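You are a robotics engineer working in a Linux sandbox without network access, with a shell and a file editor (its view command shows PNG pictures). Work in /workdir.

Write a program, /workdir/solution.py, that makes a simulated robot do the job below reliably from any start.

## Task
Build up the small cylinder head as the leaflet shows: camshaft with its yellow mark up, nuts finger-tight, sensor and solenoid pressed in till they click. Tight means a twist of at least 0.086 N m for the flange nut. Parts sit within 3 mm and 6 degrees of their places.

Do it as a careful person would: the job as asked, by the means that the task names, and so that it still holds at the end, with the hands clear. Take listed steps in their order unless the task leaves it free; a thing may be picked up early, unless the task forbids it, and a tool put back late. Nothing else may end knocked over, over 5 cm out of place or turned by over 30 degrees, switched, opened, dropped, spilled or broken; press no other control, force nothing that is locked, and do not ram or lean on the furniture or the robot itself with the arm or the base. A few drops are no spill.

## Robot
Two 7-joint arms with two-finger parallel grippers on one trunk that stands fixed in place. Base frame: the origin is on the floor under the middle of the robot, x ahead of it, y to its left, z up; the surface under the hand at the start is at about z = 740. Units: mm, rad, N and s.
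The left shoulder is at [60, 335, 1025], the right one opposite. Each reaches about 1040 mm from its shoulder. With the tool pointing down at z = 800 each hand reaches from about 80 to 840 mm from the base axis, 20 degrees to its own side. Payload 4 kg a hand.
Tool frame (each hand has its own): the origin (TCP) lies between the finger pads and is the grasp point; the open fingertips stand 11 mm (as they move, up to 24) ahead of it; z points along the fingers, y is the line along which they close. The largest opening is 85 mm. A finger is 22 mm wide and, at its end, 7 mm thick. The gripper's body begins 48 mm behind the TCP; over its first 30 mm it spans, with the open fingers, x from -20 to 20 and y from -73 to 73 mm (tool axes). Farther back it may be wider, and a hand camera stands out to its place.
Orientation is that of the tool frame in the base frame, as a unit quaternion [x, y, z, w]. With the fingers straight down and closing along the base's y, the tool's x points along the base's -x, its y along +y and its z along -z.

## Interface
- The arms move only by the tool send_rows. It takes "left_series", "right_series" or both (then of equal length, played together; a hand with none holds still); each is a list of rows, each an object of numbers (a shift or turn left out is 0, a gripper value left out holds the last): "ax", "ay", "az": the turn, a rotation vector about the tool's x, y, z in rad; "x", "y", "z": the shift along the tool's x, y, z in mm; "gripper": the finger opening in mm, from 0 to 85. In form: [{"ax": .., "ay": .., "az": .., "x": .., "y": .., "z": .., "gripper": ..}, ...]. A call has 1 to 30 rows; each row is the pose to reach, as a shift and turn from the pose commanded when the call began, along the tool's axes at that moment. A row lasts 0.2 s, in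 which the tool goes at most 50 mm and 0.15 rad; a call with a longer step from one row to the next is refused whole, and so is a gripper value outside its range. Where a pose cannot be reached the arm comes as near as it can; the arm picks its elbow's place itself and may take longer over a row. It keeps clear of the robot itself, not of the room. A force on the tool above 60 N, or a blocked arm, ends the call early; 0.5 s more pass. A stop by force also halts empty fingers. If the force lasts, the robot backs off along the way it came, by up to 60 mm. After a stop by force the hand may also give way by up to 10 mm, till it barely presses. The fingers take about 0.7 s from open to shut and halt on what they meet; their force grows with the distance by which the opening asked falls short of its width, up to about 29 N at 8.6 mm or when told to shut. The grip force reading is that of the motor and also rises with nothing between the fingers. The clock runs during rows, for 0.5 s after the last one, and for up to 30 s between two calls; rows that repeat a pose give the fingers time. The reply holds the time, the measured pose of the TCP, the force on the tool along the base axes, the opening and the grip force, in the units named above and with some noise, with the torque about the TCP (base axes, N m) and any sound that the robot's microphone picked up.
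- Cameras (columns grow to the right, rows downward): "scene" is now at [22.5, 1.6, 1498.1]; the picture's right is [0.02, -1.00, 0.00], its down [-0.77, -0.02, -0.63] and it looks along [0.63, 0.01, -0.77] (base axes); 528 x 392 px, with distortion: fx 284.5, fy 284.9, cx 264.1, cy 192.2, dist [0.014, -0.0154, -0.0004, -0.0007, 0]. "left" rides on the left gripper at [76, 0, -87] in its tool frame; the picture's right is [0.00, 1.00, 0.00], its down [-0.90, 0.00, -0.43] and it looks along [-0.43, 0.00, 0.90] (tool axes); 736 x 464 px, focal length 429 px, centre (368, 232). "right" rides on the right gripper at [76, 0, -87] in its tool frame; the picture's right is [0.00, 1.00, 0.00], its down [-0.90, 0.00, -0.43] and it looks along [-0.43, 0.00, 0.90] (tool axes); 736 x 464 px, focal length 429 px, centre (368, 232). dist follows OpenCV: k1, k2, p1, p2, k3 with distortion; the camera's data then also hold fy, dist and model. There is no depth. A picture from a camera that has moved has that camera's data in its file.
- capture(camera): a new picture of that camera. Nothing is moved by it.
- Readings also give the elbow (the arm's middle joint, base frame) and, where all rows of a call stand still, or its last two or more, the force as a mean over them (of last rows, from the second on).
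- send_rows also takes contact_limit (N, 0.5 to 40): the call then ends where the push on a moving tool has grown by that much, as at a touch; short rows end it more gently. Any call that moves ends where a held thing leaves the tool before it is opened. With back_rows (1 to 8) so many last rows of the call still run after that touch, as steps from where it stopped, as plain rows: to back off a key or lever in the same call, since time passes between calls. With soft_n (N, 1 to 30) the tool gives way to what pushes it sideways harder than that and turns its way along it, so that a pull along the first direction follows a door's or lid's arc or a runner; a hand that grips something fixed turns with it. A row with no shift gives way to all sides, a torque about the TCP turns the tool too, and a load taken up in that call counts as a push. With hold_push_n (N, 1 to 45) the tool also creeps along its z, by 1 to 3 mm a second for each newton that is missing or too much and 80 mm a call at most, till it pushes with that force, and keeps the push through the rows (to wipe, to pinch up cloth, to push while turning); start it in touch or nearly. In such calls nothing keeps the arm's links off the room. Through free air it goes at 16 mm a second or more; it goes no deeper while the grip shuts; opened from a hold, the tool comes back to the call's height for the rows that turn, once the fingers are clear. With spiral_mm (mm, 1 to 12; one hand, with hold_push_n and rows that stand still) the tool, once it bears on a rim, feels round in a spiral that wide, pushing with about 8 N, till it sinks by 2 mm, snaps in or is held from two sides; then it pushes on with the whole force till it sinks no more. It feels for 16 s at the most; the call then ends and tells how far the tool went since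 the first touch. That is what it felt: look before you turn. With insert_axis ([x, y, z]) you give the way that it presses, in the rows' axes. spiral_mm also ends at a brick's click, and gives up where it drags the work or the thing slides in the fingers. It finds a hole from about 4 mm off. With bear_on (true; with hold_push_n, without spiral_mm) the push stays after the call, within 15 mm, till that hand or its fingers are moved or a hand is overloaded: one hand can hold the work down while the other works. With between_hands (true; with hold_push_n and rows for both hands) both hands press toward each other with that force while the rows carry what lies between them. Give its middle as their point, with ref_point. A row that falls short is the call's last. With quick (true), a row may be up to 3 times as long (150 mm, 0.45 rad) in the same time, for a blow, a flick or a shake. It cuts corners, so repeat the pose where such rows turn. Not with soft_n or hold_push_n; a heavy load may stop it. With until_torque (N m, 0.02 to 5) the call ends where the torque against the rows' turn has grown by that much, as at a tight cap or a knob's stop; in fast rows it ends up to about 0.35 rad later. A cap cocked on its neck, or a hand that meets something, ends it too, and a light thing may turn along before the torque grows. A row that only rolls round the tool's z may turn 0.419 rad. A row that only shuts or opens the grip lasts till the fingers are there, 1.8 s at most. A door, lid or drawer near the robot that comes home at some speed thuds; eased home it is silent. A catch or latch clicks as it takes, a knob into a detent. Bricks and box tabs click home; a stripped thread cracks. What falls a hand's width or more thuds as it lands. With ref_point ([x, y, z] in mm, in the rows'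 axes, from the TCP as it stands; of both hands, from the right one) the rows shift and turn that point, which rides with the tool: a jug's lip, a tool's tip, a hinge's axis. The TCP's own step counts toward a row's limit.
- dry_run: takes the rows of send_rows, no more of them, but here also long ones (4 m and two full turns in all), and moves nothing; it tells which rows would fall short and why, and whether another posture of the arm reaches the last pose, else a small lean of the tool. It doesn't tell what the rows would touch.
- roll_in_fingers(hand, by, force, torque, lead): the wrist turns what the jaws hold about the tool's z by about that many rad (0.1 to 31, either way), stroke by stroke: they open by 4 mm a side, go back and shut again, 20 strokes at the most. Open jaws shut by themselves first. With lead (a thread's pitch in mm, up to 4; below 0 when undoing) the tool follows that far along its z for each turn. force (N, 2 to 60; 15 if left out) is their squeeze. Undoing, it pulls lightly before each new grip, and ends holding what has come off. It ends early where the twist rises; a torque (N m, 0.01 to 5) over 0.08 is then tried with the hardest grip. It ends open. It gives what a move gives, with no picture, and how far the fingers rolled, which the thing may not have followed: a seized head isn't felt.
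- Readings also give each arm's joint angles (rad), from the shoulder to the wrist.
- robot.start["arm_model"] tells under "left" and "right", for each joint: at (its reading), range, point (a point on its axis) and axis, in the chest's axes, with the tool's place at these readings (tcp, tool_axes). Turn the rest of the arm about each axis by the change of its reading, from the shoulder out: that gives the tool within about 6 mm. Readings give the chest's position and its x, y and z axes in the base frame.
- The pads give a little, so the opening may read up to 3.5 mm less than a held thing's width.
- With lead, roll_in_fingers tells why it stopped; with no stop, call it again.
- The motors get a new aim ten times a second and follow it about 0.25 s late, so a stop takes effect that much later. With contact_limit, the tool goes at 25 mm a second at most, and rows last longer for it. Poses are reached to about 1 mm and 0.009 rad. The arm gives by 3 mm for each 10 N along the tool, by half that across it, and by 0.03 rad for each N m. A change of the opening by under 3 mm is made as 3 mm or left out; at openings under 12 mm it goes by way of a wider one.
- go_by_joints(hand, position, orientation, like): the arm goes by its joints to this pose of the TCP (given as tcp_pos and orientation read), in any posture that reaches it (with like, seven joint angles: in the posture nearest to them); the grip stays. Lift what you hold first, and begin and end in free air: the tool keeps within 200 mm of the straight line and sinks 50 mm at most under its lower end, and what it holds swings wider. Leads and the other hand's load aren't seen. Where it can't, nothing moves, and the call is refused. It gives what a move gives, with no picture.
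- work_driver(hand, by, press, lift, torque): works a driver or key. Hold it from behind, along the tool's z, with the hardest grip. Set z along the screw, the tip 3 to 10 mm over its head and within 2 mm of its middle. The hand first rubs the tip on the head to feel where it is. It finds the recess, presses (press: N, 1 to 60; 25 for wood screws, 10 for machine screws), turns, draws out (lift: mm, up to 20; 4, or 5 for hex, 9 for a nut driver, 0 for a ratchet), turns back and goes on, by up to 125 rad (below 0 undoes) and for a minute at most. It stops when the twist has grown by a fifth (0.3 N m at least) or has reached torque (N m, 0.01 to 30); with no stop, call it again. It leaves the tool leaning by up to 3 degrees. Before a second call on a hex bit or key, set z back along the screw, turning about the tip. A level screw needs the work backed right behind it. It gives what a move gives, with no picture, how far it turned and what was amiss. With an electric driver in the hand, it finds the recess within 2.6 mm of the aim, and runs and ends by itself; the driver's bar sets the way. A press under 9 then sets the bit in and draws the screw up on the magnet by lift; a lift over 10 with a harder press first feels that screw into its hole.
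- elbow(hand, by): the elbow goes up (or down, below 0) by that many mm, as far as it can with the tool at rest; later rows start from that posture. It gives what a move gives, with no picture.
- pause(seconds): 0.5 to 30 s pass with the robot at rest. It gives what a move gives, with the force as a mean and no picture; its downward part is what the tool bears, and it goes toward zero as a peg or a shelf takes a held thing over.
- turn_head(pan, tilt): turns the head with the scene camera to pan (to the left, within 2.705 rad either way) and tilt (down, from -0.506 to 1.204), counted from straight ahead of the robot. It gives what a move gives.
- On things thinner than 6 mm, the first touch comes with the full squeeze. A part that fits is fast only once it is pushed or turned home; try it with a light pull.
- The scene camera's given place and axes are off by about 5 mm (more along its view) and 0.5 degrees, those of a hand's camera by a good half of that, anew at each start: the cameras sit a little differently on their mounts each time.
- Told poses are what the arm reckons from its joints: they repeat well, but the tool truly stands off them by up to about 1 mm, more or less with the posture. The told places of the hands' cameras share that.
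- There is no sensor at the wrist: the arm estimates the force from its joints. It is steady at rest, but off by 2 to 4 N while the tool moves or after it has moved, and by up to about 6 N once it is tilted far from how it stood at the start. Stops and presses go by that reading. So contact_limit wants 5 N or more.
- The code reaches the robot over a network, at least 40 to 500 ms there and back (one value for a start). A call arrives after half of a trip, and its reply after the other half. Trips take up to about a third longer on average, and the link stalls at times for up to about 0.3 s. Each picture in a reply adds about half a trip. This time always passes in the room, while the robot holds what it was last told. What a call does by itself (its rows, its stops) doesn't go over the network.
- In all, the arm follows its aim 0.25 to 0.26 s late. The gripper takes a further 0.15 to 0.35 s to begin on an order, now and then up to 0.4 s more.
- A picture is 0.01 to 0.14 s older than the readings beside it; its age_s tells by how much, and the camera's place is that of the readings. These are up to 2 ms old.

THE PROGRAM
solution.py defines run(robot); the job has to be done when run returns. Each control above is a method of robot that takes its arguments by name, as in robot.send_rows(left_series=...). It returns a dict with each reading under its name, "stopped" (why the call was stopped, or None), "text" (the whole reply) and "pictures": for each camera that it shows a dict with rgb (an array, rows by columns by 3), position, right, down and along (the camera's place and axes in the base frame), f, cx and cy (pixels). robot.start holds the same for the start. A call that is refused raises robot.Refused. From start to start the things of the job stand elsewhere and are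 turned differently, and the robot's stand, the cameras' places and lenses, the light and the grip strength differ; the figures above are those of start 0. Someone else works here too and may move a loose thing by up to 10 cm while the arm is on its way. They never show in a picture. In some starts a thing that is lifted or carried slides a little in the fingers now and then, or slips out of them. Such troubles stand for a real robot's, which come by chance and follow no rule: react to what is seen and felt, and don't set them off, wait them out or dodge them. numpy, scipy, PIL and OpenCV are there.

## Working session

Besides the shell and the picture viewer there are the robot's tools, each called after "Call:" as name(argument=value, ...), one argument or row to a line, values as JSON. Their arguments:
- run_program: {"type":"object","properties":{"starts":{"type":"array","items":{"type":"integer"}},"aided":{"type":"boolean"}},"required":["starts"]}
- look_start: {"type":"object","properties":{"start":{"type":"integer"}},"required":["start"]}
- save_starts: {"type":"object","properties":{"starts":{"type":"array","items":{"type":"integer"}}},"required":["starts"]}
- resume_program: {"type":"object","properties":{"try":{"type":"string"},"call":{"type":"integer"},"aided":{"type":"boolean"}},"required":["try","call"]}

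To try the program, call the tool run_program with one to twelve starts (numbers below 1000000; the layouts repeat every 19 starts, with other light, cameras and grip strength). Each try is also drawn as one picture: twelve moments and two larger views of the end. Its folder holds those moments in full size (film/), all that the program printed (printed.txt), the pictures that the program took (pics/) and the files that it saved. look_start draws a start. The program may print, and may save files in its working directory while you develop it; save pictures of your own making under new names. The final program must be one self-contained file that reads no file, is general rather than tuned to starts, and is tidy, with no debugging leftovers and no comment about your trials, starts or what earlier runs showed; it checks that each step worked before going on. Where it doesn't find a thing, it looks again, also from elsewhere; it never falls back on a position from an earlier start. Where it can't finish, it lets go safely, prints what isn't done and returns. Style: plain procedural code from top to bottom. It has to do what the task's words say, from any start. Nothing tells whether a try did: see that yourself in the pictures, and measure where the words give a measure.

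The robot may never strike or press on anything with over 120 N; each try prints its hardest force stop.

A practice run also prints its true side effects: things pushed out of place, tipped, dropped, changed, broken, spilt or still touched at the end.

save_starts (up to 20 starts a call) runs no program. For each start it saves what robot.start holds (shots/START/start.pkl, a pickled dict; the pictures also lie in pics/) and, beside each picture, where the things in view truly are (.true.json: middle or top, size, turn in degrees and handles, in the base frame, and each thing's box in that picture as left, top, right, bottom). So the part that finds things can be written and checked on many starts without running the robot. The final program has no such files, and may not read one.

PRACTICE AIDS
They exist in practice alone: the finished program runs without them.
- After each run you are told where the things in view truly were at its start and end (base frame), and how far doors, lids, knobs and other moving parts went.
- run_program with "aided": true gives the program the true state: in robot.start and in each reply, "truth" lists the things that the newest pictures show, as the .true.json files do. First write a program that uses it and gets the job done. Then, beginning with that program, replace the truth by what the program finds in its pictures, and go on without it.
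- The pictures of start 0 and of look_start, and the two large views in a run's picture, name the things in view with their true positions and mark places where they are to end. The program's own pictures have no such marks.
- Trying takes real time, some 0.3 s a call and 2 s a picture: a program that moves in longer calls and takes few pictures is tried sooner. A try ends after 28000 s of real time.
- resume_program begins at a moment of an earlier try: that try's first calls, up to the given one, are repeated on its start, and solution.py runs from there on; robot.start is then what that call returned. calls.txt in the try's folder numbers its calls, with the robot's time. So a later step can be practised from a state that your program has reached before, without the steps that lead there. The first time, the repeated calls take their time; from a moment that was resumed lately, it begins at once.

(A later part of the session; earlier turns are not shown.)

```bash
cd /workdir/dev; ls; wc -l s*.py; cat s7_handle.py
```

```text
base0.py
base1.py
build.sh
bundle.py
devlib.py
ed.py
ex1.py
ex10.py
ex2.py
ex3.py
ex4.py
ex5.py
ex6.py
ex7.py
ex8.py
ex9.py
final.py
final_v1.py
fit_fing.py
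fit_head.py
fit_head2.py
fit_parts.py
head_fit.pkl
head_fit2.pkl
mont.py
moved.py
off.py
rep.sh
s1_shapes.py
s2_sight.py
s3_find.py
s3_hunt.py
s4_motion.py
s5_plan.py
s6_look.py
s7_handle.py
s8_main.py
sheet.py
tests
tilt.py
tools.py
undef.py
   219 s1_shapes.py
   294 s2_sight.py
   220 s3_find.py
   129 s3_hunt.py
   167 s4_motion.py
   387 s5_plan.py
   197 s6_look.py
   376 s7_handle.py
   111 s8_main.py
     8 sheet.py
  2108 total
# ---------------------------------------------------------------- taking and putting

def set_fingers(hand, gap):
    send(hand, [tool_pose(hand)], gap)


def feel_to(hand, goal, limit=7.0, pace=2.0):
    """Goes slowly to the goal and stops at a touch; gives the way that is left."""
    start = tool_pose(hand)
    count = int(np.clip(norm(goal[:3, 3] - start[:3, 3]) / pace, 2, 30))
    poses = [shift(*(start[:3, 3] - goal[:3, 3]) * (1 - k / count)) @ goal for k in range(1, count + 1)]
    send(hand, poses, contact_limit=limit)
    dev("   felt", inv(goal) @ tool_pose(hand), dev_state(hand))  # dev
    return norm(goal[:3, 3] - tool_pose(hand)[:3, 3])


def push_down(hand, force, rows=10, **options):
    """Presses straight down with this force, however the tool leans."""
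    tool = tool_pose(hand)
    reply = send(hand, [tool] * rows, hold_push_n=force, insert_axis=(-tool[2, :3]).tolist(), **options)
    dev("   pushed", force, tool_pose(hand)[:3, 3] - tool[:3, 3], dev_state(hand))  # dev
    return reply


def holds_it(hand, width, anyhow=False):
    return (width / 2 if anyhow else width - 4.5) < finger_gap(hand) < width + (5 if anyhow else 3)


def held_pose(hand):
    return tool_pose(hand) @ ARMS[hand]["in_hand"]


def remeasure_held(shot):
    """Finds how the part truly lies in the fingers, also after it has slid down or swung in them."""
    arm, tool = ARMS[shot["hand"]], shot["tool"]
    kind, believed = arm["held"]["kind"], tool @ arm["in_hand"]
    pads = tool @ shift(z=fingertip(arm["width"]) - 8) @ turn(y=heading(-tool[2, [2, 0]]))
    aside, swing_by = PLAY[kind]
    nudges = shifts(np.linspace(-1.5, 1.5, 7), 0, 0)
    slides = np.vstack([shifts(np.arange(-aside, aside + 0.1, 0.5), 0, np.arange(-aside, 7.6, 0.5)) @ turn(y=a)
                        for a in np.arange(-swing_by, swing_by + 0.01, 0.04)])
    fits = []
    for moves, slack in ((nudges, (1, 0.4, 0.3)), (slides, (0.3 + aside, 0.4, 1))):
        pose = best_match(SHAPES[kind], believed, pads @ moves @ inv(pads), shot)[0]
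        fits.append(fit(SHAPES[kind], pose, [shot], (*slack, 0.01, 0.02, 0.02), axes=pads, reaches=(3, 2, 2)))
    pose, score = fits[int(fits[1][1] > max(fits[0][1] + 0.03, 0.38))]
    dev("   held", *[v for p, s in fits for v in (inv(pads) @ p @ inv(believed) @ pads, s)])  # dev
    if score > 0.33:
        arm["in_hand"] = inv(tool) @ pose
    return max(fits[0][1], fits[1][1]) > 0.18


def close_in(hand, tool):
    """Goes in along the fingers and shuts them; tells whether nothing stood in the way."""
    go(hand, tool @ shift(z=-28))
    settle(hand, tool @ shift(z=-28))
    if feel_to(hand, tool, pace=3.5) > 3:
        return False
    settle(hand, tool)
    set_fingers(hand, 0)
    dev("   shut", dev_state(hand))  # dev
    return True


def draw_off(hand, opening):
    set_fingers(hand, opening)
    go(hand, tool_pose(hand) @ shift(z=-HOVER), 15)


def take(plan):
    """Picks the part up; tells whether the hand now holds it."""
    thing, hand, grip = plan["thing"], plan["hand"], plan["grip"]
    make_way_for(hand)
    if not travel(hand, plan["pick"] @ grip["tool"] @ shift(z=-HOVER), plan["opening"]):
        return False
    seen, score = measure(thing["kind"], thing["pose"], take_shot(hand), placed(thing), 2.5 if thing["fallen"] else 5)
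    dev("   hover", seen[:3, 3] - thing["pose"][:3, 3], inv(thing["pose"]) @ seen, score)  # dev
    if score < 0.25 and not (thing["fallen"] and score == 0):
        return False
    thing["pose"] = pose = seen @ inv(thing["pose"]) @ plan["pick"]
    maps = obstacles(thing)
    if tightness(pose @ grip["tool"], (grip["width"], plan["opening"]), [cv2.erode(maps[0], None)]) == np.inf:
        dev("   NOT CLEAR")  # dev
        return False
    if not close_in(hand, pose @ grip["tool"]) or not holds_it(hand, grip["width"], plan["seat"] is None):
        draw_off(hand, plan["opening"])
        return False
    in_hand, middle = inv(tool_pose(hand)) @ pose, SHAPES[thing["kind"]]["middle"]
    in_hand[1, 3] += apply(inv(grip["tool"]), middle)[1] - apply(in_hand, middle)[1]
    ARMS[hand].update(held=thing, in_hand=in_hand, width=round(finger_gap(hand)))
    goal, thing["pose"] = way_out(thing, tool_pose(hand), grip["width"], maps), None
    lifted = go(hand, goal, 15, contact_limit=25)
    if still_held(hand) and not lifted:
        let_go(hand, plan["opening"])
    if still_held(hand) and plan["seat"] is not None:
        remeasure_held(take_shot(hand))
    return still_held(hand)


def drag(plan):
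    """Draws the part along under the shut fingertips, with a light push."""
    hand, tool = plan["hand"], plan["tool"]
    make_way_for(hand)
    FAILED.append((hand, tool))
    if travel(hand, tool @ shift(z=-HOVER), 0):
        go(hand, tool @ shift(z=-12), 15)
        settle(hand, tool @ shift(z=-12))
        feel_to(hand, shift(z=-2) @ tool, 5, 1.2)
        send(hand, [shift(*plan["move"] * share) @ tool_pose(hand) for share in np.linspace(-0.2, 1, 28).clip(0)],
             hold_push_n=6, insert_axis=(-tool[2, :3]).tolist())
        dev("   DRAGGED", plan["move"], tool_pose(hand)[:3, 3] - tool[:3, 3], np.degrees(angles_of(tool)), dev_state(hand))  # dev
        go(hand, tool_pose(hand) @ shift(z=-HOVER), 15)


def still_held(hand):
    """Whether the part is still in the fingers; one that is gone has to be found anew."""
    arm = ARMS[hand]
    if arm["held"] and not holds_it(hand, arm["width"]):
        dev("LOST", arm["held"]["kind"], dev_state(hand))  # dev
        set_fingers(hand, 0)
        arm["width"] = round(finger_gap(hand))
        if arm["width"] < 6:
            print("A %s has slipped out of the fingers." % arm["held"]["kind"])
            mislay(arm["held"], apply(held_pose(hand), SHAPES[arm["held"]["kind"]]["middle"]))
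            arm["held"] = None
    return arm["held"] is not None


def let_go(hand, opening):
    arm = ARMS[hand]
    arm["held"]["pose"], arm["held"] = held_pose(hand), None
    draw_off(hand, opening)


def grip_of(hand):
    return {"tool": inv(ARMS[hand]["in_hand"]), "width": ARMS[hand]["width"]}


def bring_over(hand, poses, rise):
    """Carries the part to above the easiest of these poses; gives that pose and the opening to let go with."""
    cost, goal, opening = easiest(hand, grip_of(hand), poses, obstacles(), rise, tool_pose(hand))
    dev("   bring over", cost, opening)  # dev
    if cost == np.inf:
        return None, None
    tool = goal @ grip_of(hand)["tool"]
    arrived = carry(hand, shift(z=rise + 18) @ tool)
    if still_held(hand) and not arrived:
        FAILED.append((hand, tool))
    return (goal, opening) if still_held(hand) and arrived else (None, None)


def lower_and_leave(hand, way_down, opening):
    """Lowers the part till it touches and lets go. Unless it is a plug, it may tip, so it is looked at anew."""
    feel_to(hand, shift(z=-way_down) @ tool_pose(hand), 5, 1.2)
    if still_held(hand):
        thing = ARMS[hand]["held"]
        let_go(hand, opening)
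        thing["fallen"] = False
        if thing["kind"] not in PLUG_LENGTH:
            mislay(thing, centre_of(thing))


def put_down(hand, spots):
    """Lays the held part on the easiest of these spots."""
    poses = [pose for spot in spots for pose in landings(ARMS[hand]["held"]["kind"], grip_of(hand), spot)]
    goal, opening = bring_over(hand, poses, 15)
    if goal is not None:
        go(hand, shift(z=16) @ goal @ grip_of(hand)["tool"], 15)
        lower_and_leave(hand, 18, opening)


def lay_aside(hand):
    """Frees the hand by laying its part on some bare place or, failing that, where it is."""
    for _ in range(3):
        if still_held(hand):
            put_down(hand, [shift(*place) @ turn(z=yaw) for place in free_spots(6) for yaw in np.arange(8) * pi / 4])
    if still_held(hand):
        lower_and_leave(hand, tool_pose(hand)[2, 3] - TABLE, ARMS[hand]["width"] + 10)


# ---------------------------------------------------------------- fitting the parts

def line_up(hand, seat, rise):
    """Measures the held part and the head; gives the tool's pose with the part in the seat."""
    shot = take_shot(hand)
    if not (remeasure_held(shot) & remeasure_head(shot)):
        return None
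    tool = the("head")["pose"] @ seat @ inv(ARMS[hand]["in_hand"])
    go(hand, shift(z=rise) @ tool, 15)
    settle(hand, shift(z=rise) @ tool)
    return tool if still_held(hand) else None


def proud_of(hand, tool):
    return tool_pose(hand)[2, 3] - tool[2, 3]


def start_thread(hand):
    """Gives the held nut its first turn under a light push; tells whether it then holds against a light pull."""
    room = np.clip(2.85 - ARMS[hand]["side"] * STATE["reply"][hand + "_joint angles"][6], 0.3, 3.0)
    tool, axis = tool_pose(hand), shift(*held_pose(hand)[:3, 3])
    send(hand, [axis @ turn(z=-a) @ inv(axis) @ tool for a in np.arange(0, room, 0.12)], hold_push_n=5)
    dev("   first turn", room, tool_pose(hand)[:3, 3] - tool[:3, 3], dev_state(hand))  # dev
    return feel_to(hand, shift(z=7) @ tool_pose(hand), 10, 0.7) > 4.5


def lower_in(hand, tool, attempt):
    """Lowers the held part into its seat by feel; tells whether it went in."""
    kind = ARMS[hand]["held"]["kind"]
    feel_to(hand, shift(z=4 if kind == "nut" else -2) @ tool, 7, 1.3)
    dev("   proud", kind, proud_of(hand, tool))  # dev
    if kind == "nut":
        if attempt and proud_of(hand, tool) > 5:
            push_down(hand, 5, spiral_mm=2)
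        return 5 < proud_of(hand, tool) < PROUD[kind] and start_thread(hand)
    if proud_of(hand, tool) > PROUD[kind] and still_held(hand):
        push_down(hand, 10, spiral_mm=3.5)
        dev("   SPIRAL proud", kind, proud_of(hand, tool))  # dev
    return proud_of(hand, tool) < PROUD[kind]


def set_in(hand, seat):
    """Sets the held part into its seat and lets go of it; keeps hold of one that won't go in."""
    thing, rise = ARMS[hand]["held"], ENTRY[ARMS[hand]["held"]["kind"]]
    goal, opening = bring_over(hand, alike(thing["kind"], the("head")["pose"] @ seat, True), rise)
    if goal is None:
        return
    turned_seat, thing["snaps"] = inv(the("head")["pose"]) @ goal, STATE["snaps"]
    tool = line_up(hand, turned_seat, rise + 5)
    for attempt in range(3):
        tool = None if tool is None else line_up(hand, turned_seat, rise + 5)
        went_in = tool is not None and lower_in(hand, tool, attempt)
        if not still_held(hand):
            return
        if went_in:
            let_go(hand, opening)
            thing["seat"] = seat
            return set_head(the("head")["pose"])
        if tool is not None:
            go(hand, shift(z=rise + 12 - proud_of(hand, tool)) @ tool_pose(hand), 6, contact_limit=25)
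    FAILED.append((hand, goal @ grip_of(hand)["tool"]))


def come_over(thing, point, width, opening):
    """Brings the handier hand over the seated part; gives it, and its pose with the fingertips at the point."""
    maps = obstacles(thing)
    options = [(hand, pointing(point, yaw) @ shift(z=-fingertip(width)))
               for hand in HANDS for yaw in np.arange(24) * pi / 12]
    hand, tool = min(options, key=lambda o: posture(o[0], shift(z=20) @ o[1])[0] + tightness(o[1], (opening,), maps)
                     + norm(tool_pose(o[0])[:3, 3] - point) / 150)
    make_way_for(hand)
    if not travel(hand, shift(z=50) @ tool, opening):
        return hand, None
    go(hand, shift(z=20) @ tool)
    settle(hand, shift(z=20) @ tool)
    return hand, tool


def tighten(thing):
    """Turns the nut down with the fingers; tells whether it got tight, at the end of its thread."""
    hand, tool = come_over(thing, apply(thing["pose"], [0, 0, 3.5]), 13, 23)
    if tool is None:
        return False
    left, tight = THREAD, False
    for _ in range(6):
        feel_to(hand, pointing(tool[:3, 3] + [0, 0, max(left, 0)], angles_of(tool_pose(hand))[0]), 10)
        reply = note_reply(STATE["robot"].roll_in_fingers(hand=hand, by=31, lead=PITCH, torque=NUT_TORQUE))
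        left -= float(reply["text"].split("fingers rolled:")[1].split()[0]) * PITCH / (2 * pi)
        dev("   rolled", left, tool_pose(hand)[:3, 3] - tool[:3, 3])  # dev
        if reply["stopped"]:
            set_fingers(hand, 27)
            tight = "twist" in reply["stopped"]
            if left < 1.5:
                break
            left = 0
    dev("   TIGHT" if tight else "   NOT TIGHT")  # dev
    dev_twist(hand)  # dev
    draw_off(hand, 27)
    return tight


def press_home(thing):
    """Presses the plug in with shut fingertips; tells whether it has clicked."""
    hand, tool = come_over(thing, apply(thing["pose"], [0, 0, PLUG_LENGTH[thing["kind"]]]), 0, 0)
    if tool is None:
        return False
    before = STATE["snaps"] if thing["snaps"] is None else thing["snaps"]
    if feel_to(hand, shift(z=-5) @ tool, 6, 1.3) > 1.5:
        for force in (20, 32, 45):
            push_down(hand, force)
            if STATE["snaps"] > before:
                break
    dev("   CLICK" if STATE["snaps"] > before else "   NO CLICK", proud_of(hand, tool))  # dev
    go(hand, shift(z=HOVER) @ tool, 15)
    set_fingers(hand, 85)
    return STATE["snaps"] > before


def sits_right(thing, shot):
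    """Whether the picture shows the part down in its seat."""
    remeasure_head(shot)
    form, others = SHAPES[thing["kind"]], placed(thing)
    turns = np.arange(0, pi / 3, 0.13) if thing["kind"] == "nut" else (0,)
    heights = shifts(0, 0, np.arange(-2, 14, 0.5))
    pose = best(best_match(form, thing["pose"] @ turn(z=a), heights, shot, others) for a in turns)[0]
    pose, score = fit(form, pose, [shot], (0.4, 0.4, 2, 0.02, 0.02, 0.05), others)
    dev("   inspect", thing["kind"], pose[:3, 3] - thing["pose"][:3, 3], score, dev_truth(thing["kind"], centre_of(thing)))  # dev
    return score > 0.4 and norm(apply(pose, form["middle"]) - centre_of(thing)) < 2.6


def finish(thing):
    """Makes a seated nut or plug fast, and checks each seated part by sight."""
    fast = tighten(thing) if thing["kind"] == "nut" else press_home(thing) if thing["kind"] in PLUG_LENGTH else True
    hand = min(HANDS, key=lambda hand: norm(tool_pose(hand)[:3, 3] - centre_of(thing)))
    there = sits_right(thing, take_shot(hand))
    if not there:
        check_head()
        there = any(sits_right(thing, shot) for shot in look_round(centre_of(thing), 220))
    thing["done"] = fast and there
    if not there:
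        mislay(thing, centre_of(thing))


def camshaft_roll(nearest):
    """Looks at the seated camshaft's flange from above; gives how far the mark stands off the top, or None."""
    camshaft, maps = the("camshaft"), obstacles()
    point = apply(camshaft["pose"], [0, 0, -112])
    options = [(hand, *view_of(hand, point, yaw, nearest, (0,), maps))
               for hand in HANDS for yaw in np.arange(8) * pi / 4]
    hand, view, _ = min(options, key=lambda o: o[2] + norm(tool_pose(o[0])[:3, 3] - point) / 300)
    make_way_for(hand)
    travel(hand, view, 85)
    shot = take_shot(hand)
    pose = slide(FLANGE, camshaft["pose"], shot, 2, [])[0]
    pose, score = fit(FLANGE, pose, [shot], (2, 2, 0.5, 0.002, 0.002, 0.004), [])
    roll = mark_roll(shot, pose)  # dev
    dev("   MARK", hand, "none" if roll is None else np.degrees(roll), score, apply(pose, [0, 0, -112]) - point, dev_truth("camshaft", point))  # dev
    return mark_roll(shot, pose) if score > 0.25 else None


def turn_camshaft(by):
    """Grips the camshaft from above where it lies, in its saddles or on its rest, and turns it about its axis."""
    camshaft = the("camshaft")
    pose, maps = camshaft["pose"] @ turn(z=off_top(camshaft) - by / 2), obstacles(camshaft)
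    ways = [{"hand": hand, "grip": grip, "cost": grip["cost"] + easiest(hand, grip, [pose @ turn(z=by)], maps)[0]}
            for hand in HANDS for grip in HOLDS["camshaft"]]
    plan = cheapest(with_pick(way, [pose], maps) for way in ways)
    if plan["cost"] < np.inf:
        hand, tool = plan["hand"], plan["pick"] @ plan["grip"]["tool"]
        make_way_for(hand)
        if travel(hand, tool @ shift(z=-HOVER), plan["opening"]):
            if close_in(hand, tool) and holds_it(hand, plan["grip"]["width"]):
                about = [pose @ turn(z=a) @ inv(pose) for a in np.linspace(0, by, 3 + int(abs(by) / 0.06))[1:]]
                send(hand, [move @ tool_pose(hand) for move in about], contact_limit=25)
            draw_off(hand, plan["opening"])


def roll_on_rest(camshaft):
    """Turns the mark of a camshaft on its rest to the top, stroke by stroke; it is then looked at anew."""
    strokes = int(np.ceil(abs(off_top(camshaft)) / 0.55))
    for _ in range(strokes):
        turn_camshaft(off_top(camshaft) / strokes)
    mislay(camshaft, centre_of(camshaft))


def keep_mark_up():
    """The camshaft is free to creep round in its saddles: turns it back till the mark is on top."""
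    for attempt in range(5):
        roll = camshaft_roll(200 + 25 * attempt)
        if roll is not None and abs(roll) < 0.03 + 0.008 * attempt:
            return
        if roll is not None:
            turn_camshaft(np.clip(-roll, -0.55, 0.55))
    raise Stuck("the camshaft's mark could not be brought to the top")
```

```bash
cd /workdir/dev; cat s8_main.py; cat final.py; cat build.sh
```

```text
# ---------------------------------------------------------------- the job

STEPS = (("tappet",), ("camshaft",), ("cap",), ("nut",), ("solenoid", "sensor"))


def left_to_do(kinds):
    return [kind for kind in kinds if sum(thing["done"] for thing in of_kind(kind)) < COUNTS[kind]]


def choose(parts):
    """The part to take next: a fallen one first, then the easiest and clearest, else one that is in their way."""
    plans = [plan_for(thing) for thing in parts]
    plan = min(plans, key=lambda p: p["cost"] + 30 * max(0, 0.45 - p["thing"]["score"]) - 100 * p["thing"]["fallen"])
    if plan["cost"] < np.inf:
        return plan["thing"]
    beside = [other for kind in SEATS for other in loose(kind)
              if any(0 < norm(centre_of(other) - centre_of(thing)) < 80 for thing in parts)]
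    plan = cheapest(plan_to_move(other, []) for other in beside)
    return plan["thing"] if plan["cost"] < np.inf else None


def move_one(kinds):
    """One try at bringing a part of these kinds into its seat, or a step nearer to it."""
    if not any(loose(kind) for kind in kinds):
        search(kinds[0], STATE["last seen"])
    parts = [thing for kind in kinds if free_seats(kind) for thing in loose(kind)]
    if not parts:
        if free_seats(kinds[0]):
            raise Stuck("no %s was found" % kinds[0])
        return
    thing = choose(parts)
    if thing is None:
        thing = min(parts, key=lambda part: part["fallen"])
        if thing["fallen"]:
            plan = plan_to_drag(thing)
            if plan["cost"] == np.inf:
                raise Stuck("there is no way to take the %s" % thing["kind"])
            drag(plan)
        return mislay(thing, centre_of(thing))
    kind, place = thing["kind"], centre_of(thing)
    STATE["last seen"] = place
    look_down(hand_near(place), place)
    thing = next((thing for thing in loose(kind) if norm(centre_of(thing) - place) < 15), None)
    if thing is None:
        dev("GONE", kind, place)  # dev
        look_down(hand_near(place), place, 420, 1.6)
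        return
    if rolled_over(thing) and norm(thing["pose"][:3, 3] - apply(the("rest")["pose"], ON_REST[:3, 3])) < 15:
        return roll_on_rest(thing)
    plan = plan_for(thing) if kind in kinds else plan_to_move(thing, [])
    dev("PLAN", kind, plan["cost"], plan.get("hand"), "seat" if plan.get("seat") is not None else plan.get("spot"), *([plan["grip"]["width"], np.degrees(angles_of(plan["pick"] @ plan["grip"]["tool"])), landing(kind, plan["grip"])[1:]] if "spot" in plan else []))  # dev
    if plan["cost"] == np.inf:
        return
    hand = plan["hand"]
    if not take(plan):
        dev("NOT TAKEN")  # dev
        if thing["pose"] is not None:
            tool = plan["pick"] @ plan["grip"]["tool"]
            if thing["fallen"] or any(failures_near(either, tool) for either in HANDS):
                mislay(thing, place)
            FAILED.append((hand, tool))
    elif plan["seat"] is None:
        put_down(hand, [plan["spot"]])
    else:
        set_in(hand, plan["seat"])
    if still_held(hand):
        dev("NOT PLACED")  # dev
        lay_aside(hand)
        check_head()


def work_on(kinds):
    """Does one step of the leaflet."""
    for _ in range(10 + 4 * sum(COUNTS[kind] for kind in kinds)):
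        try:
            while MISSING:
                search(*MISSING.pop())
            if any(free_seats(kind) for kind in kinds):
                move_one([kind for kind in kinds if free_seats(kind)])
            for thing in [thing for thing in seated() if not thing["done"]]:
                finish(thing)
                if not left_to_do(["camshaft"]):
                    keep_mark_up()
        except STATE["robot"].Refused:
            dev(_tb.format_exc())  # dev
            for hand in HANDS:
                lay_aside(hand)
        if not left_to_do(kinds):
            return
    raise Stuck("the %s would not go in" % left_to_do(kinds)[0])


def run(robot):
    STATE.update(robot=robot, reply=robot.start)
    for hand in HANDS:
        ARMS[hand]["camera"] = inv(tool_pose(hand)) @ told_place(robot.start["pictures"][hand])
    try:
        take_stock()
        for kinds in STEPS:
            work_on(kinds)
        print("The cylinder head is built up.")
    except (Stuck, robot.Refused) as why:
        print("Stopped: %s. Not done: %s." % (why, ", ".join(left_to_do(SEATS)) or "the last check"))
        dev("STUCK", why)  # dev
    dev_end()  # dev
    for hand in HANDS:
        try:
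            lay_aside(hand)
            park(hand)
        except robot.Refused as why:
            print("The %s hand could not be taken clear: %s" % (hand, why))
import glob,re
s=''.join(open(f).read().rstrip('\n')+'\n\n\n' for f in sorted(glob.glob('/workdir/dev/s[0-9]_*.py')))
s='\n'.join(l for l in s.split('\n') if not l.endswith('# dev'))
s=s.replace('except robot.Refused as why:\n                continue','except robot.Refused:\n                continue')
s=re.sub(r'\n{4,}','\n\n\n',s).rstrip('\n')+'\n'
compile(s,'solution.py','exec'); open('/workdir/solution.py','w').write(s)
#!/bin/sh
# build.sh [extra main file]
cd /workdir/dev; cat s[0-9]_*.py devlib.py $1 > ../solution.py; python3 -m py_compile ../solution.py
```

```bash
cd /workdir/dev; python3 final.py; cat s6_look.py s4_motion.py
```

```text
# ---------------------------------------------------------------- looking round

SWEEP = [((x, y), height, turned) for height, turned in ((380, 0), (300, 1.2))
         for x, y in ((560, -150), (400, -330), (650, -400), (780, -150), (400, 0),
                      (560, 200), (400, 350), (650, 420), (780, 150))]


class Stuck(Exception):
    """The job cannot go on."""


def hand_near(point):
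    return "left" if point[1] > 0 else "right"


def look_down(hand, point, height=300, turned=0.0, kinds=None):
    """Looks at the table from above this point and notes what stands there."""
    outwards, maps = heading(np.array(point[:2]) - ARMS[hand]["shoulder"][:2]), obstacles()
    views = [(within_reach(hand, viewpoint((*point[:2], TABLE + height + more), outwards + pi + turned + aside)),
              abs(aside) + more / 40) for more in (0, 80) for aside in (0, 0.8, -0.8, 1.6, -1.6, 2.3, -2.3)]
    view = min(views, key=lambda v: v[1] + posture(hand, v[0])[0] + tightness(shift(z=-25) @ v[0], (85,), maps))[0]
    make_way_for(hand)
    travel(hand, view, 85)
    shot = take_shot(hand)
    note_things(shot, ["stand"] + [kind for kind in SEATS if free_seats(kind)] if kinds is None else kinds)
    return shot


def view_of(hand, point, yaw, nearest, leans, maps):
    """The closest easy pose from which the camera looks towards yaw at the point, and its cost."""
    views = []
    for more, lean in product((0, 30, 60, 100, 150, 220), leans):
        back = apply(turn(z=yaw) @ turn(y=-lean), [0, 0, nearest + more])
        wanted = viewpoint(point + back, yaw, lean)
        view = within_reach(hand, wanted)
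        cost = more / 25 + 8 * abs(lean - leans[0]) + norm(view[:3, 3] - wanted[:3, 3]) / 12
        views.append((view, cost + posture(hand, view)[0] + 3 * tightness(shift(z=-20) @ view, (85,), maps)))
    return min(views, key=lambda view: view[1])


def look_round(point, nearest):
    """Pictures of the point from four sides."""
    maps, rounds = obstacles(), []
    for hand in HANDS:
        yaws = heading(ARMS[hand]["shoulder"] - point) + np.array([-2.3, -0.8, 0.8, 2.3])
        rounds.append((hand, [view_of(hand, point, yaw, nearest, (0.45, 0.25, 0), maps) for yaw in yaws]))
    hand, views = min(rounds, key=lambda option: sum(min(cost, 20) for _, cost in option[1]))
    make_way_for(hand)
    return [take_shot(hand) for view, cost in views if cost < np.inf and travel(hand, view, 85)]


def set_head(pose):
    the("head")["pose"] = pose
    for thing in seated():
        thing["pose"] = pose @ thing["seat"]


def find_head():
    """Finds the head afresh, with whatever sits in it, and the leaflet."""
    forget(of_kind("head"))
    for thing in seated():
        thing["pose"] = None
    for hand, point in (("left", (600, 110)), ("right", (600, -110)), ("left", (480, 250)), ("left", (700, 0))):
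        if not (the("head") and the("leaflet")):
            look_down(hand, point, 620, kinds=[kind for kind in ("head", "leaflet") if not the(kind)])
    if not the("head"):
        raise Stuck("the cylinder head was not found")
    set_head(the("head")["pose"])


def remeasure_head(shot, span=3):
    head = the("head")
    pose = slide(SHAPES["head"], head["pose"], shot, span, placed(head))[0]
    pose, score = fit(SHAPES["head"], pose, [shot], (span, span, 1, 0.002, 0.002, span / 300), placed(head))
    dev("   head", inv(head["pose"]) @ pose, score)  # dev
    if score > 0.45:
        set_head(pose)
    return score > 0.45


def check_head():
    """Makes sure of the head's place, and finds it anew where it has been moved."""
    for _ in range(3):
        place = the("head")["pose"][:3, 3]
        if remeasure_head(look_down(hand_near(place), place, 400, kinds=()), 15):
            return
        find_head()
    raise Stuck("the cylinder head can no longer be made out")


def check_rest():
    """Measures anew where the camshaft's rest stands."""
    for rest in of_kind("rest"):
        shot = look_down(hand_near(centre_of(rest)), centre_of(rest), 340, kinds=())
        pose, score = measure("rest", rest["pose"], shot, placed(rest), 30)
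        if score > 0.45:
            rest["pose"] = pose


def get_to_know(hand):
    """Calibrates the hand's camera on the head."""
    for height in (375, 340, 420):
        head = the("head")["pose"]
        outwards = heading(head[:2, 3] - ARMS[hand]["shoulder"][:2])
        shots = []
        make_way_for(hand)
        for yaw in outwards + pi + np.array([-1.3, 0, 1.3]):
            travel(hand, viewpoint(head[:3, 3] + [10 * np.cos(yaw), 10 * np.sin(yaw), height], yaw), 85)
            shots.append(take_shot(hand))
        pose, score = calibrate(hand, shots, shift(*head[:2, 3], TABLE) @ turn(z=heading(head[:3, 0])))
        dev("score", score)  # dev
        if score > 0.6:
            return set_head(pose)
        ARMS[hand]["mount"] = np.eye(4)
        find_head()
    raise Stuck("the %s camera could not be calibrated" % hand)


def take_stock():
    """Calibrates both cameras and looks the table over till every thing has been seen."""
    find_head()
    for hand in HANDS:
        get_to_know(hand)
        for x in (690, 420):
            look_down(hand, (x, 280 * ARMS[hand]["side"]), 410)
    for point, height, turned in SWEEP[:9]:
        if any(len(of_kind(kind)) != COUNTS[kind] for kind in ("stand", *SEATS)):
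            look_down(hand_near(point), point, height, turned)
    STATE["last seen"] = centre_of(the("head"))


# ---------------------------------------------------------------- searching for a part

def mislay(thing, place):
    """Notes that the part has to be found anew, and looked at closely, as it may lie anyhow."""
    dev("MISLAID", thing["kind"], place)  # dev
    forget([thing])
    MISSING.append((thing["kind"], place))


def hunt_at(kind, point, radius):
    shots = look_round(point, 150 + radius + SHAPES[kind]["length"] / 2)
    pose, score = hunt(kind, shots, point, radius) if len(shots) > 1 else (None, 0.0)
    if pose is not None: dev("   HUNT", kind, point, radius, len(shots), "->", apply(pose, SHAPES[kind]["middle"]), pose[:3, 2], score, dev_truth(kind, apply(pose, SHAPES[kind]["middle"])))  # dev
    return new_thing(kind, pose, score, fallen=True)


def search_table(kind, looks, known):
    """Looks closely at all that these looks show away from the known places; gives the part, or None."""
    for point, height, turned in looks:
        shot = look_down(hand_near(point), point, height, turned)
        new = [thing for thing in loose(kind) if all(norm((centre_of(thing) - place)[:2]) > 8 for place in known)]
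        forget(new)
        for place in [centre_of(thing) for thing in new] + strays(shot, kind):
            if all(norm((place - other)[:2]) > 8 for other in known):
                known.append(place)
                thing = hunt_at(kind, place, max(21, SHAPES[kind]["length"] / 5))
                if thing["score"] > 0.36:
                    return thing
    return None


def search_among(kind, points):
    """Looks closely round these points, in turn, where the part may lie on other things; gives what is most like it."""
    found = []
    for point in points:
        found.append(hunt_at(kind, point, 76))
        if found[-1]["score"] > 0.45:
            break
    return max(found, key=lambda thing: thing["score"])


def lies_in(kind, pose, seat):
    off, middle = inv(the("head")["pose"] @ seat) @ pose, SHAPES[kind]["middle"]
    apart = apply(pose, middle) - apply(the("head")["pose"] @ seat, middle)
    return norm(apart[:2]) < 2.2 and -3 < apart[2] < PROUD[kind] and off[2, 2] > 0.995


def search(kind, near):
    """Searches for one more such part: round this place, in the head, on the holders, and all over the table."""
    if kind == "camshaft":
        check_rest()
    known = [centre_of(thing) for thing in loose(kind)]
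    thing = search_table(kind, [(near, 360, 0), (near, 440, 1.6)], known)
    if thing is None:
        points = [apply(the("head")["pose"], (x, 0, 75)) for x in (-75, 0, 75)]
        points += [centre_of(holder) for holder in of_kind("stand") + of_kind("rest")]
        if all(norm((point - near)[:2]) > 50 for point in points):
            points.append(np.array([*near[:2], TABLE + 20]))
        likeliest = search_among(kind, sorted(points, key=lambda point: norm(point - near)))
        thing = likeliest if likeliest["score"] > 0.42 else search_table(kind, SWEEP, known) or likeliest
    if thing["score"] > 0.33:
        thing["seat"] = next((seat for seat in free_seats(kind) if lies_in(kind, thing["pose"], seat)), None)
        THINGS.append(thing)
        set_head(the("head")["pose"])


# ---------------------------------------------------------------- moving the arms

UPPER_ARM, FOREARM, WRIST = 420.8, 314.3, 309.5
FAR_REACH, NEAR_REACH = 728.0, 258.0


def wrist_from_shoulder(hand, pose):
    return pose[:3, 3] - WRIST * pose[:3, 2] - ARMS[hand]["shoulder"]


def twist_about(axis, a, b):
    return np.arctan2(cross(a, b) @ axis, a @ b)


def joints_for(hand, pose, swivel):
    """The seven joint angles for a tool pose, with the elbow up and swung out by swivel."""
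    mirror = np.array([1, ARMS[hand]["side"], 1])
    span, tool_x, tool_z = (v * mirror for v in (wrist_from_shoulder(hand, pose), pose[:3, 0], pose[:3, 2]))
    length = norm(span)
    out = np.array([-span[1], span[0], 0]) / norm(span[:2])
    aside = np.cos(swivel) * cross(span, out) / length + np.sin(swivel) * out
    lift = np.arccos(np.clip((UPPER_ARM ** 2 + length ** 2 - FOREARM ** 2) / (2 * UPPER_ARM * length), -1, 0.9999))
    upper = np.cos(lift) * span / length + np.sin(lift) * aside
    fore = (span - UPPER_ARM * upper) / FOREARM
    elbow, wrist = cross(upper, fore), cross(fore, tool_z)
    way = 1 if wrist @ elbow > -0.3 * norm(wrist) * norm(elbow) else -1
    return np.array([-heading(upper), np.arccos(upper[2]), twist_about(upper, [-upper[1], upper[0], 0], elbow),
                     angle_between(upper, fore), twist_about(fore, elbow, way * wrist),
                     way * angle_between(fore, tool_z), twist_about(tool_z, way * wrist, cross(tool_x, tool_z))])


def posture(hand, pose):
    """How awkward a pose is for the arm (infinite beyond its reach), and the best joint angles for it."""
    span, arm = wrist_from_shoulder(hand, pose), ARMS[hand]
    length, across = norm(span), max(0, *(-arm["side"] * y for y in (pose[1, 3], span[1] + arm["shoulder"][1])))
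    if not NEAR_REACH < length < FAR_REACH + 0.1 or across > 320:
        return np.inf, None
    chosen = np.inf, None
    for swivel in (0.3, 0.6, 0.0):
        joints = joints_for(hand, pose, swivel)
        if abs(joints[5]) < 1.95 and abs(joints[6]) < 2.9:
            cost = (3 * (swivel - 0.3) ** 2 + max(0, (abs(joints[5]) - 1.6) / 0.3) ** 2
                    + 30 * max(0, 0.25 - joints[1]) ** 2 + 2 * max(0, abs(joints[6]) - 1.9) ** 2)
            chosen = min(chosen, (cost, joints), key=lambda option: option[0])
            if cost < 0.27:
                break
    stretch = max(0, (length - 670) / 45) ** 2 + max(0, (310 - length) / 50) ** 2 + (across / 220) ** 2
    return chosen[0] + stretch, chosen[1]


def within_reach(hand, pose):
    """The pose, drawn level towards the shoulder as far as the arm's length needs it."""
    span = wrist_from_shoulder(hand, pose)
    too_far = norm(span[:2]) - np.sqrt(FAR_REACH ** 2 - span[2] ** 2)
    return shift(*(-max(too_far, 0) * span[:2] / norm(span[:2]))) @ pose


def note_reply(reply):
    STATE["reply"] = reply
    STATE["snaps"] += "snap" in reply["text"]
    hand = __import__("sys")._getframe(1).f_locals["hand"]  # dev
    if reply["stopped"] or dev_extra(reply): dev("   reply", hand, str(reply["stopped"]).split("; the commanded")[0], "|", dev_extra(reply), dev_state(hand))  # dev
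    return reply


def rows_for(hand, poses, grip=None):
    here, turned, rows = inv(tool_pose(hand)), np.zeros(3), []
    for pose in poses:
        local = here @ pose
        shortest = Rotation.from_matrix(local[:3, :3]).as_rotvec()
        turned = shortest * (1 - 2 * pi / norm(shortest)) if norm(shortest - turned) > pi else shortest
        rows.append(dict(zip(("x", "y", "z", "ax", "ay", "az"), map(float, [*local[:3, 3], *turned]))))
        if grip is not None:
            rows[-1]["gripper"] = float(np.clip(grip, 0, 85))
    return {hand + "_series": rows}


def send(hand, poses, grip=None, **options):
    """One call that takes the tool through these poses."""
    return note_reply(STATE["robot"].send_rows(**rows_for(hand, poses, grip), **options))


def path_between(start, goal, step):
    """Poses from start to goal that set off and arrive gently."""
    first, change = angles_of(start), angles_of(goal) - angles_of(start)
    change[0] = wrap(change[0])
    count = int(max(norm(goal[:3, 3] - start[:3, 3]) / step, norm(change) / 0.13)) + 2
    shares = np.cumsum([0.5] + [1] * (count - 2) + [0.5]) / (count - 1)
    return [pointing(start[:3, 3] + (goal[:3, 3] - start[:3, 3]) * s, *(first + change * s)) for s in shares]


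def follow(hand, path, grip=None, **options):
    """Takes the tool along the path; tells whether it got through without a stop."""
    for first in range(0, len(path), 22):
        if send(hand, [within_reach(hand, pose) for pose in path[first:first + 22]], grip, **options)["stopped"]:
            return False
    return True


def go(hand, goal, step=30.0, grip=None, **options):
    return follow(hand, path_between(tool_pose(hand), goal, step), grip, **options)


def is_at(hand, goal, distance=5.0, angle=0.04):
    off = inv(goal) @ tool_pose(hand)
    return norm(off[:3, 3]) < distance and Rotation.from_matrix(off[:3, :3]).magnitude() < angle


def settle(hand, goal):
    """Takes out what the arm is still off its goal."""
    for _ in range(2):
        if is_at(hand, goal, 0.4, 0.006):
            break
        go(hand, goal)
    dev("   settled", (inv(goal) @ tool_pose(hand)))  # dev


def raised(pose, z):
    return shift(z=max(0, z - pose[2, 3])) @ pose


def swing(hand, goal):
    """Goes through free air by the joints, into the easiest posture for the goal or for a pose above it."""
    robot = STATE["robot"]
    for like_planned in (True, False):
        for rise in (0, 110, 200):
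            pose = within_reach(hand, shift(z=rise) @ goal)
            joints = posture(hand, pose)[1]
            wish = {"like": joints.tolist()} if like_planned and joints is not None else {}
            try:
                reply = robot.go_by_joints(hand=hand, position=pose[:3, 3].tolist(),
                                           orientation=Rotation.from_matrix(pose[:3, :3]).as_quat().tolist(), **wish)
            except robot.Refused as why:
                dev("   refused", like_planned, rise, str(why))  # dev
                continue
            return not note_reply(reply)["stopped"]
    return go(hand, goal)


def travel(hand, goal, grip=None):
    """Up, across over everything, and down to the goal."""
    start, goal = tool_pose(hand), within_reach(hand, goal)
    height = clear_height(start, goal)
    if start[2, 3] < height - 5 and not go(hand, raised(start, height), 42):
        return False
    if not swing(hand, within_reach(hand, raised(goal, height))):
        return False
    if not is_at(hand, goal) or (grip is not None and abs(grip - finger_gap(hand)) > 3):
        go(hand, goal, 42, grip)
    return is_at(hand, goal, 12, 0.06)


def viewpoint(camera_place, yaw, lean=0.0):
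    """The tool pose that puts the camera there, looking down and by lean towards yaw."""
    pose = pointing((0, 0, 0), yaw, lean - CAMERA_LEAN)
    return shift(*(np.array(camera_place) - apply(pose, CAMERA_IN_TOOL[:3, 3]))) @ pose


def park(hand):
    side = ARMS[hand]["side"]
    goal = pointing((330, 540 * side, TABLE + 290), pi + 0.6 * side, -0.2)
    if not is_at(hand, goal, 30, 0.3):
        travel(hand, goal)


def make_way_for(hand):
    park("right" if hand == "left" else "left")
```

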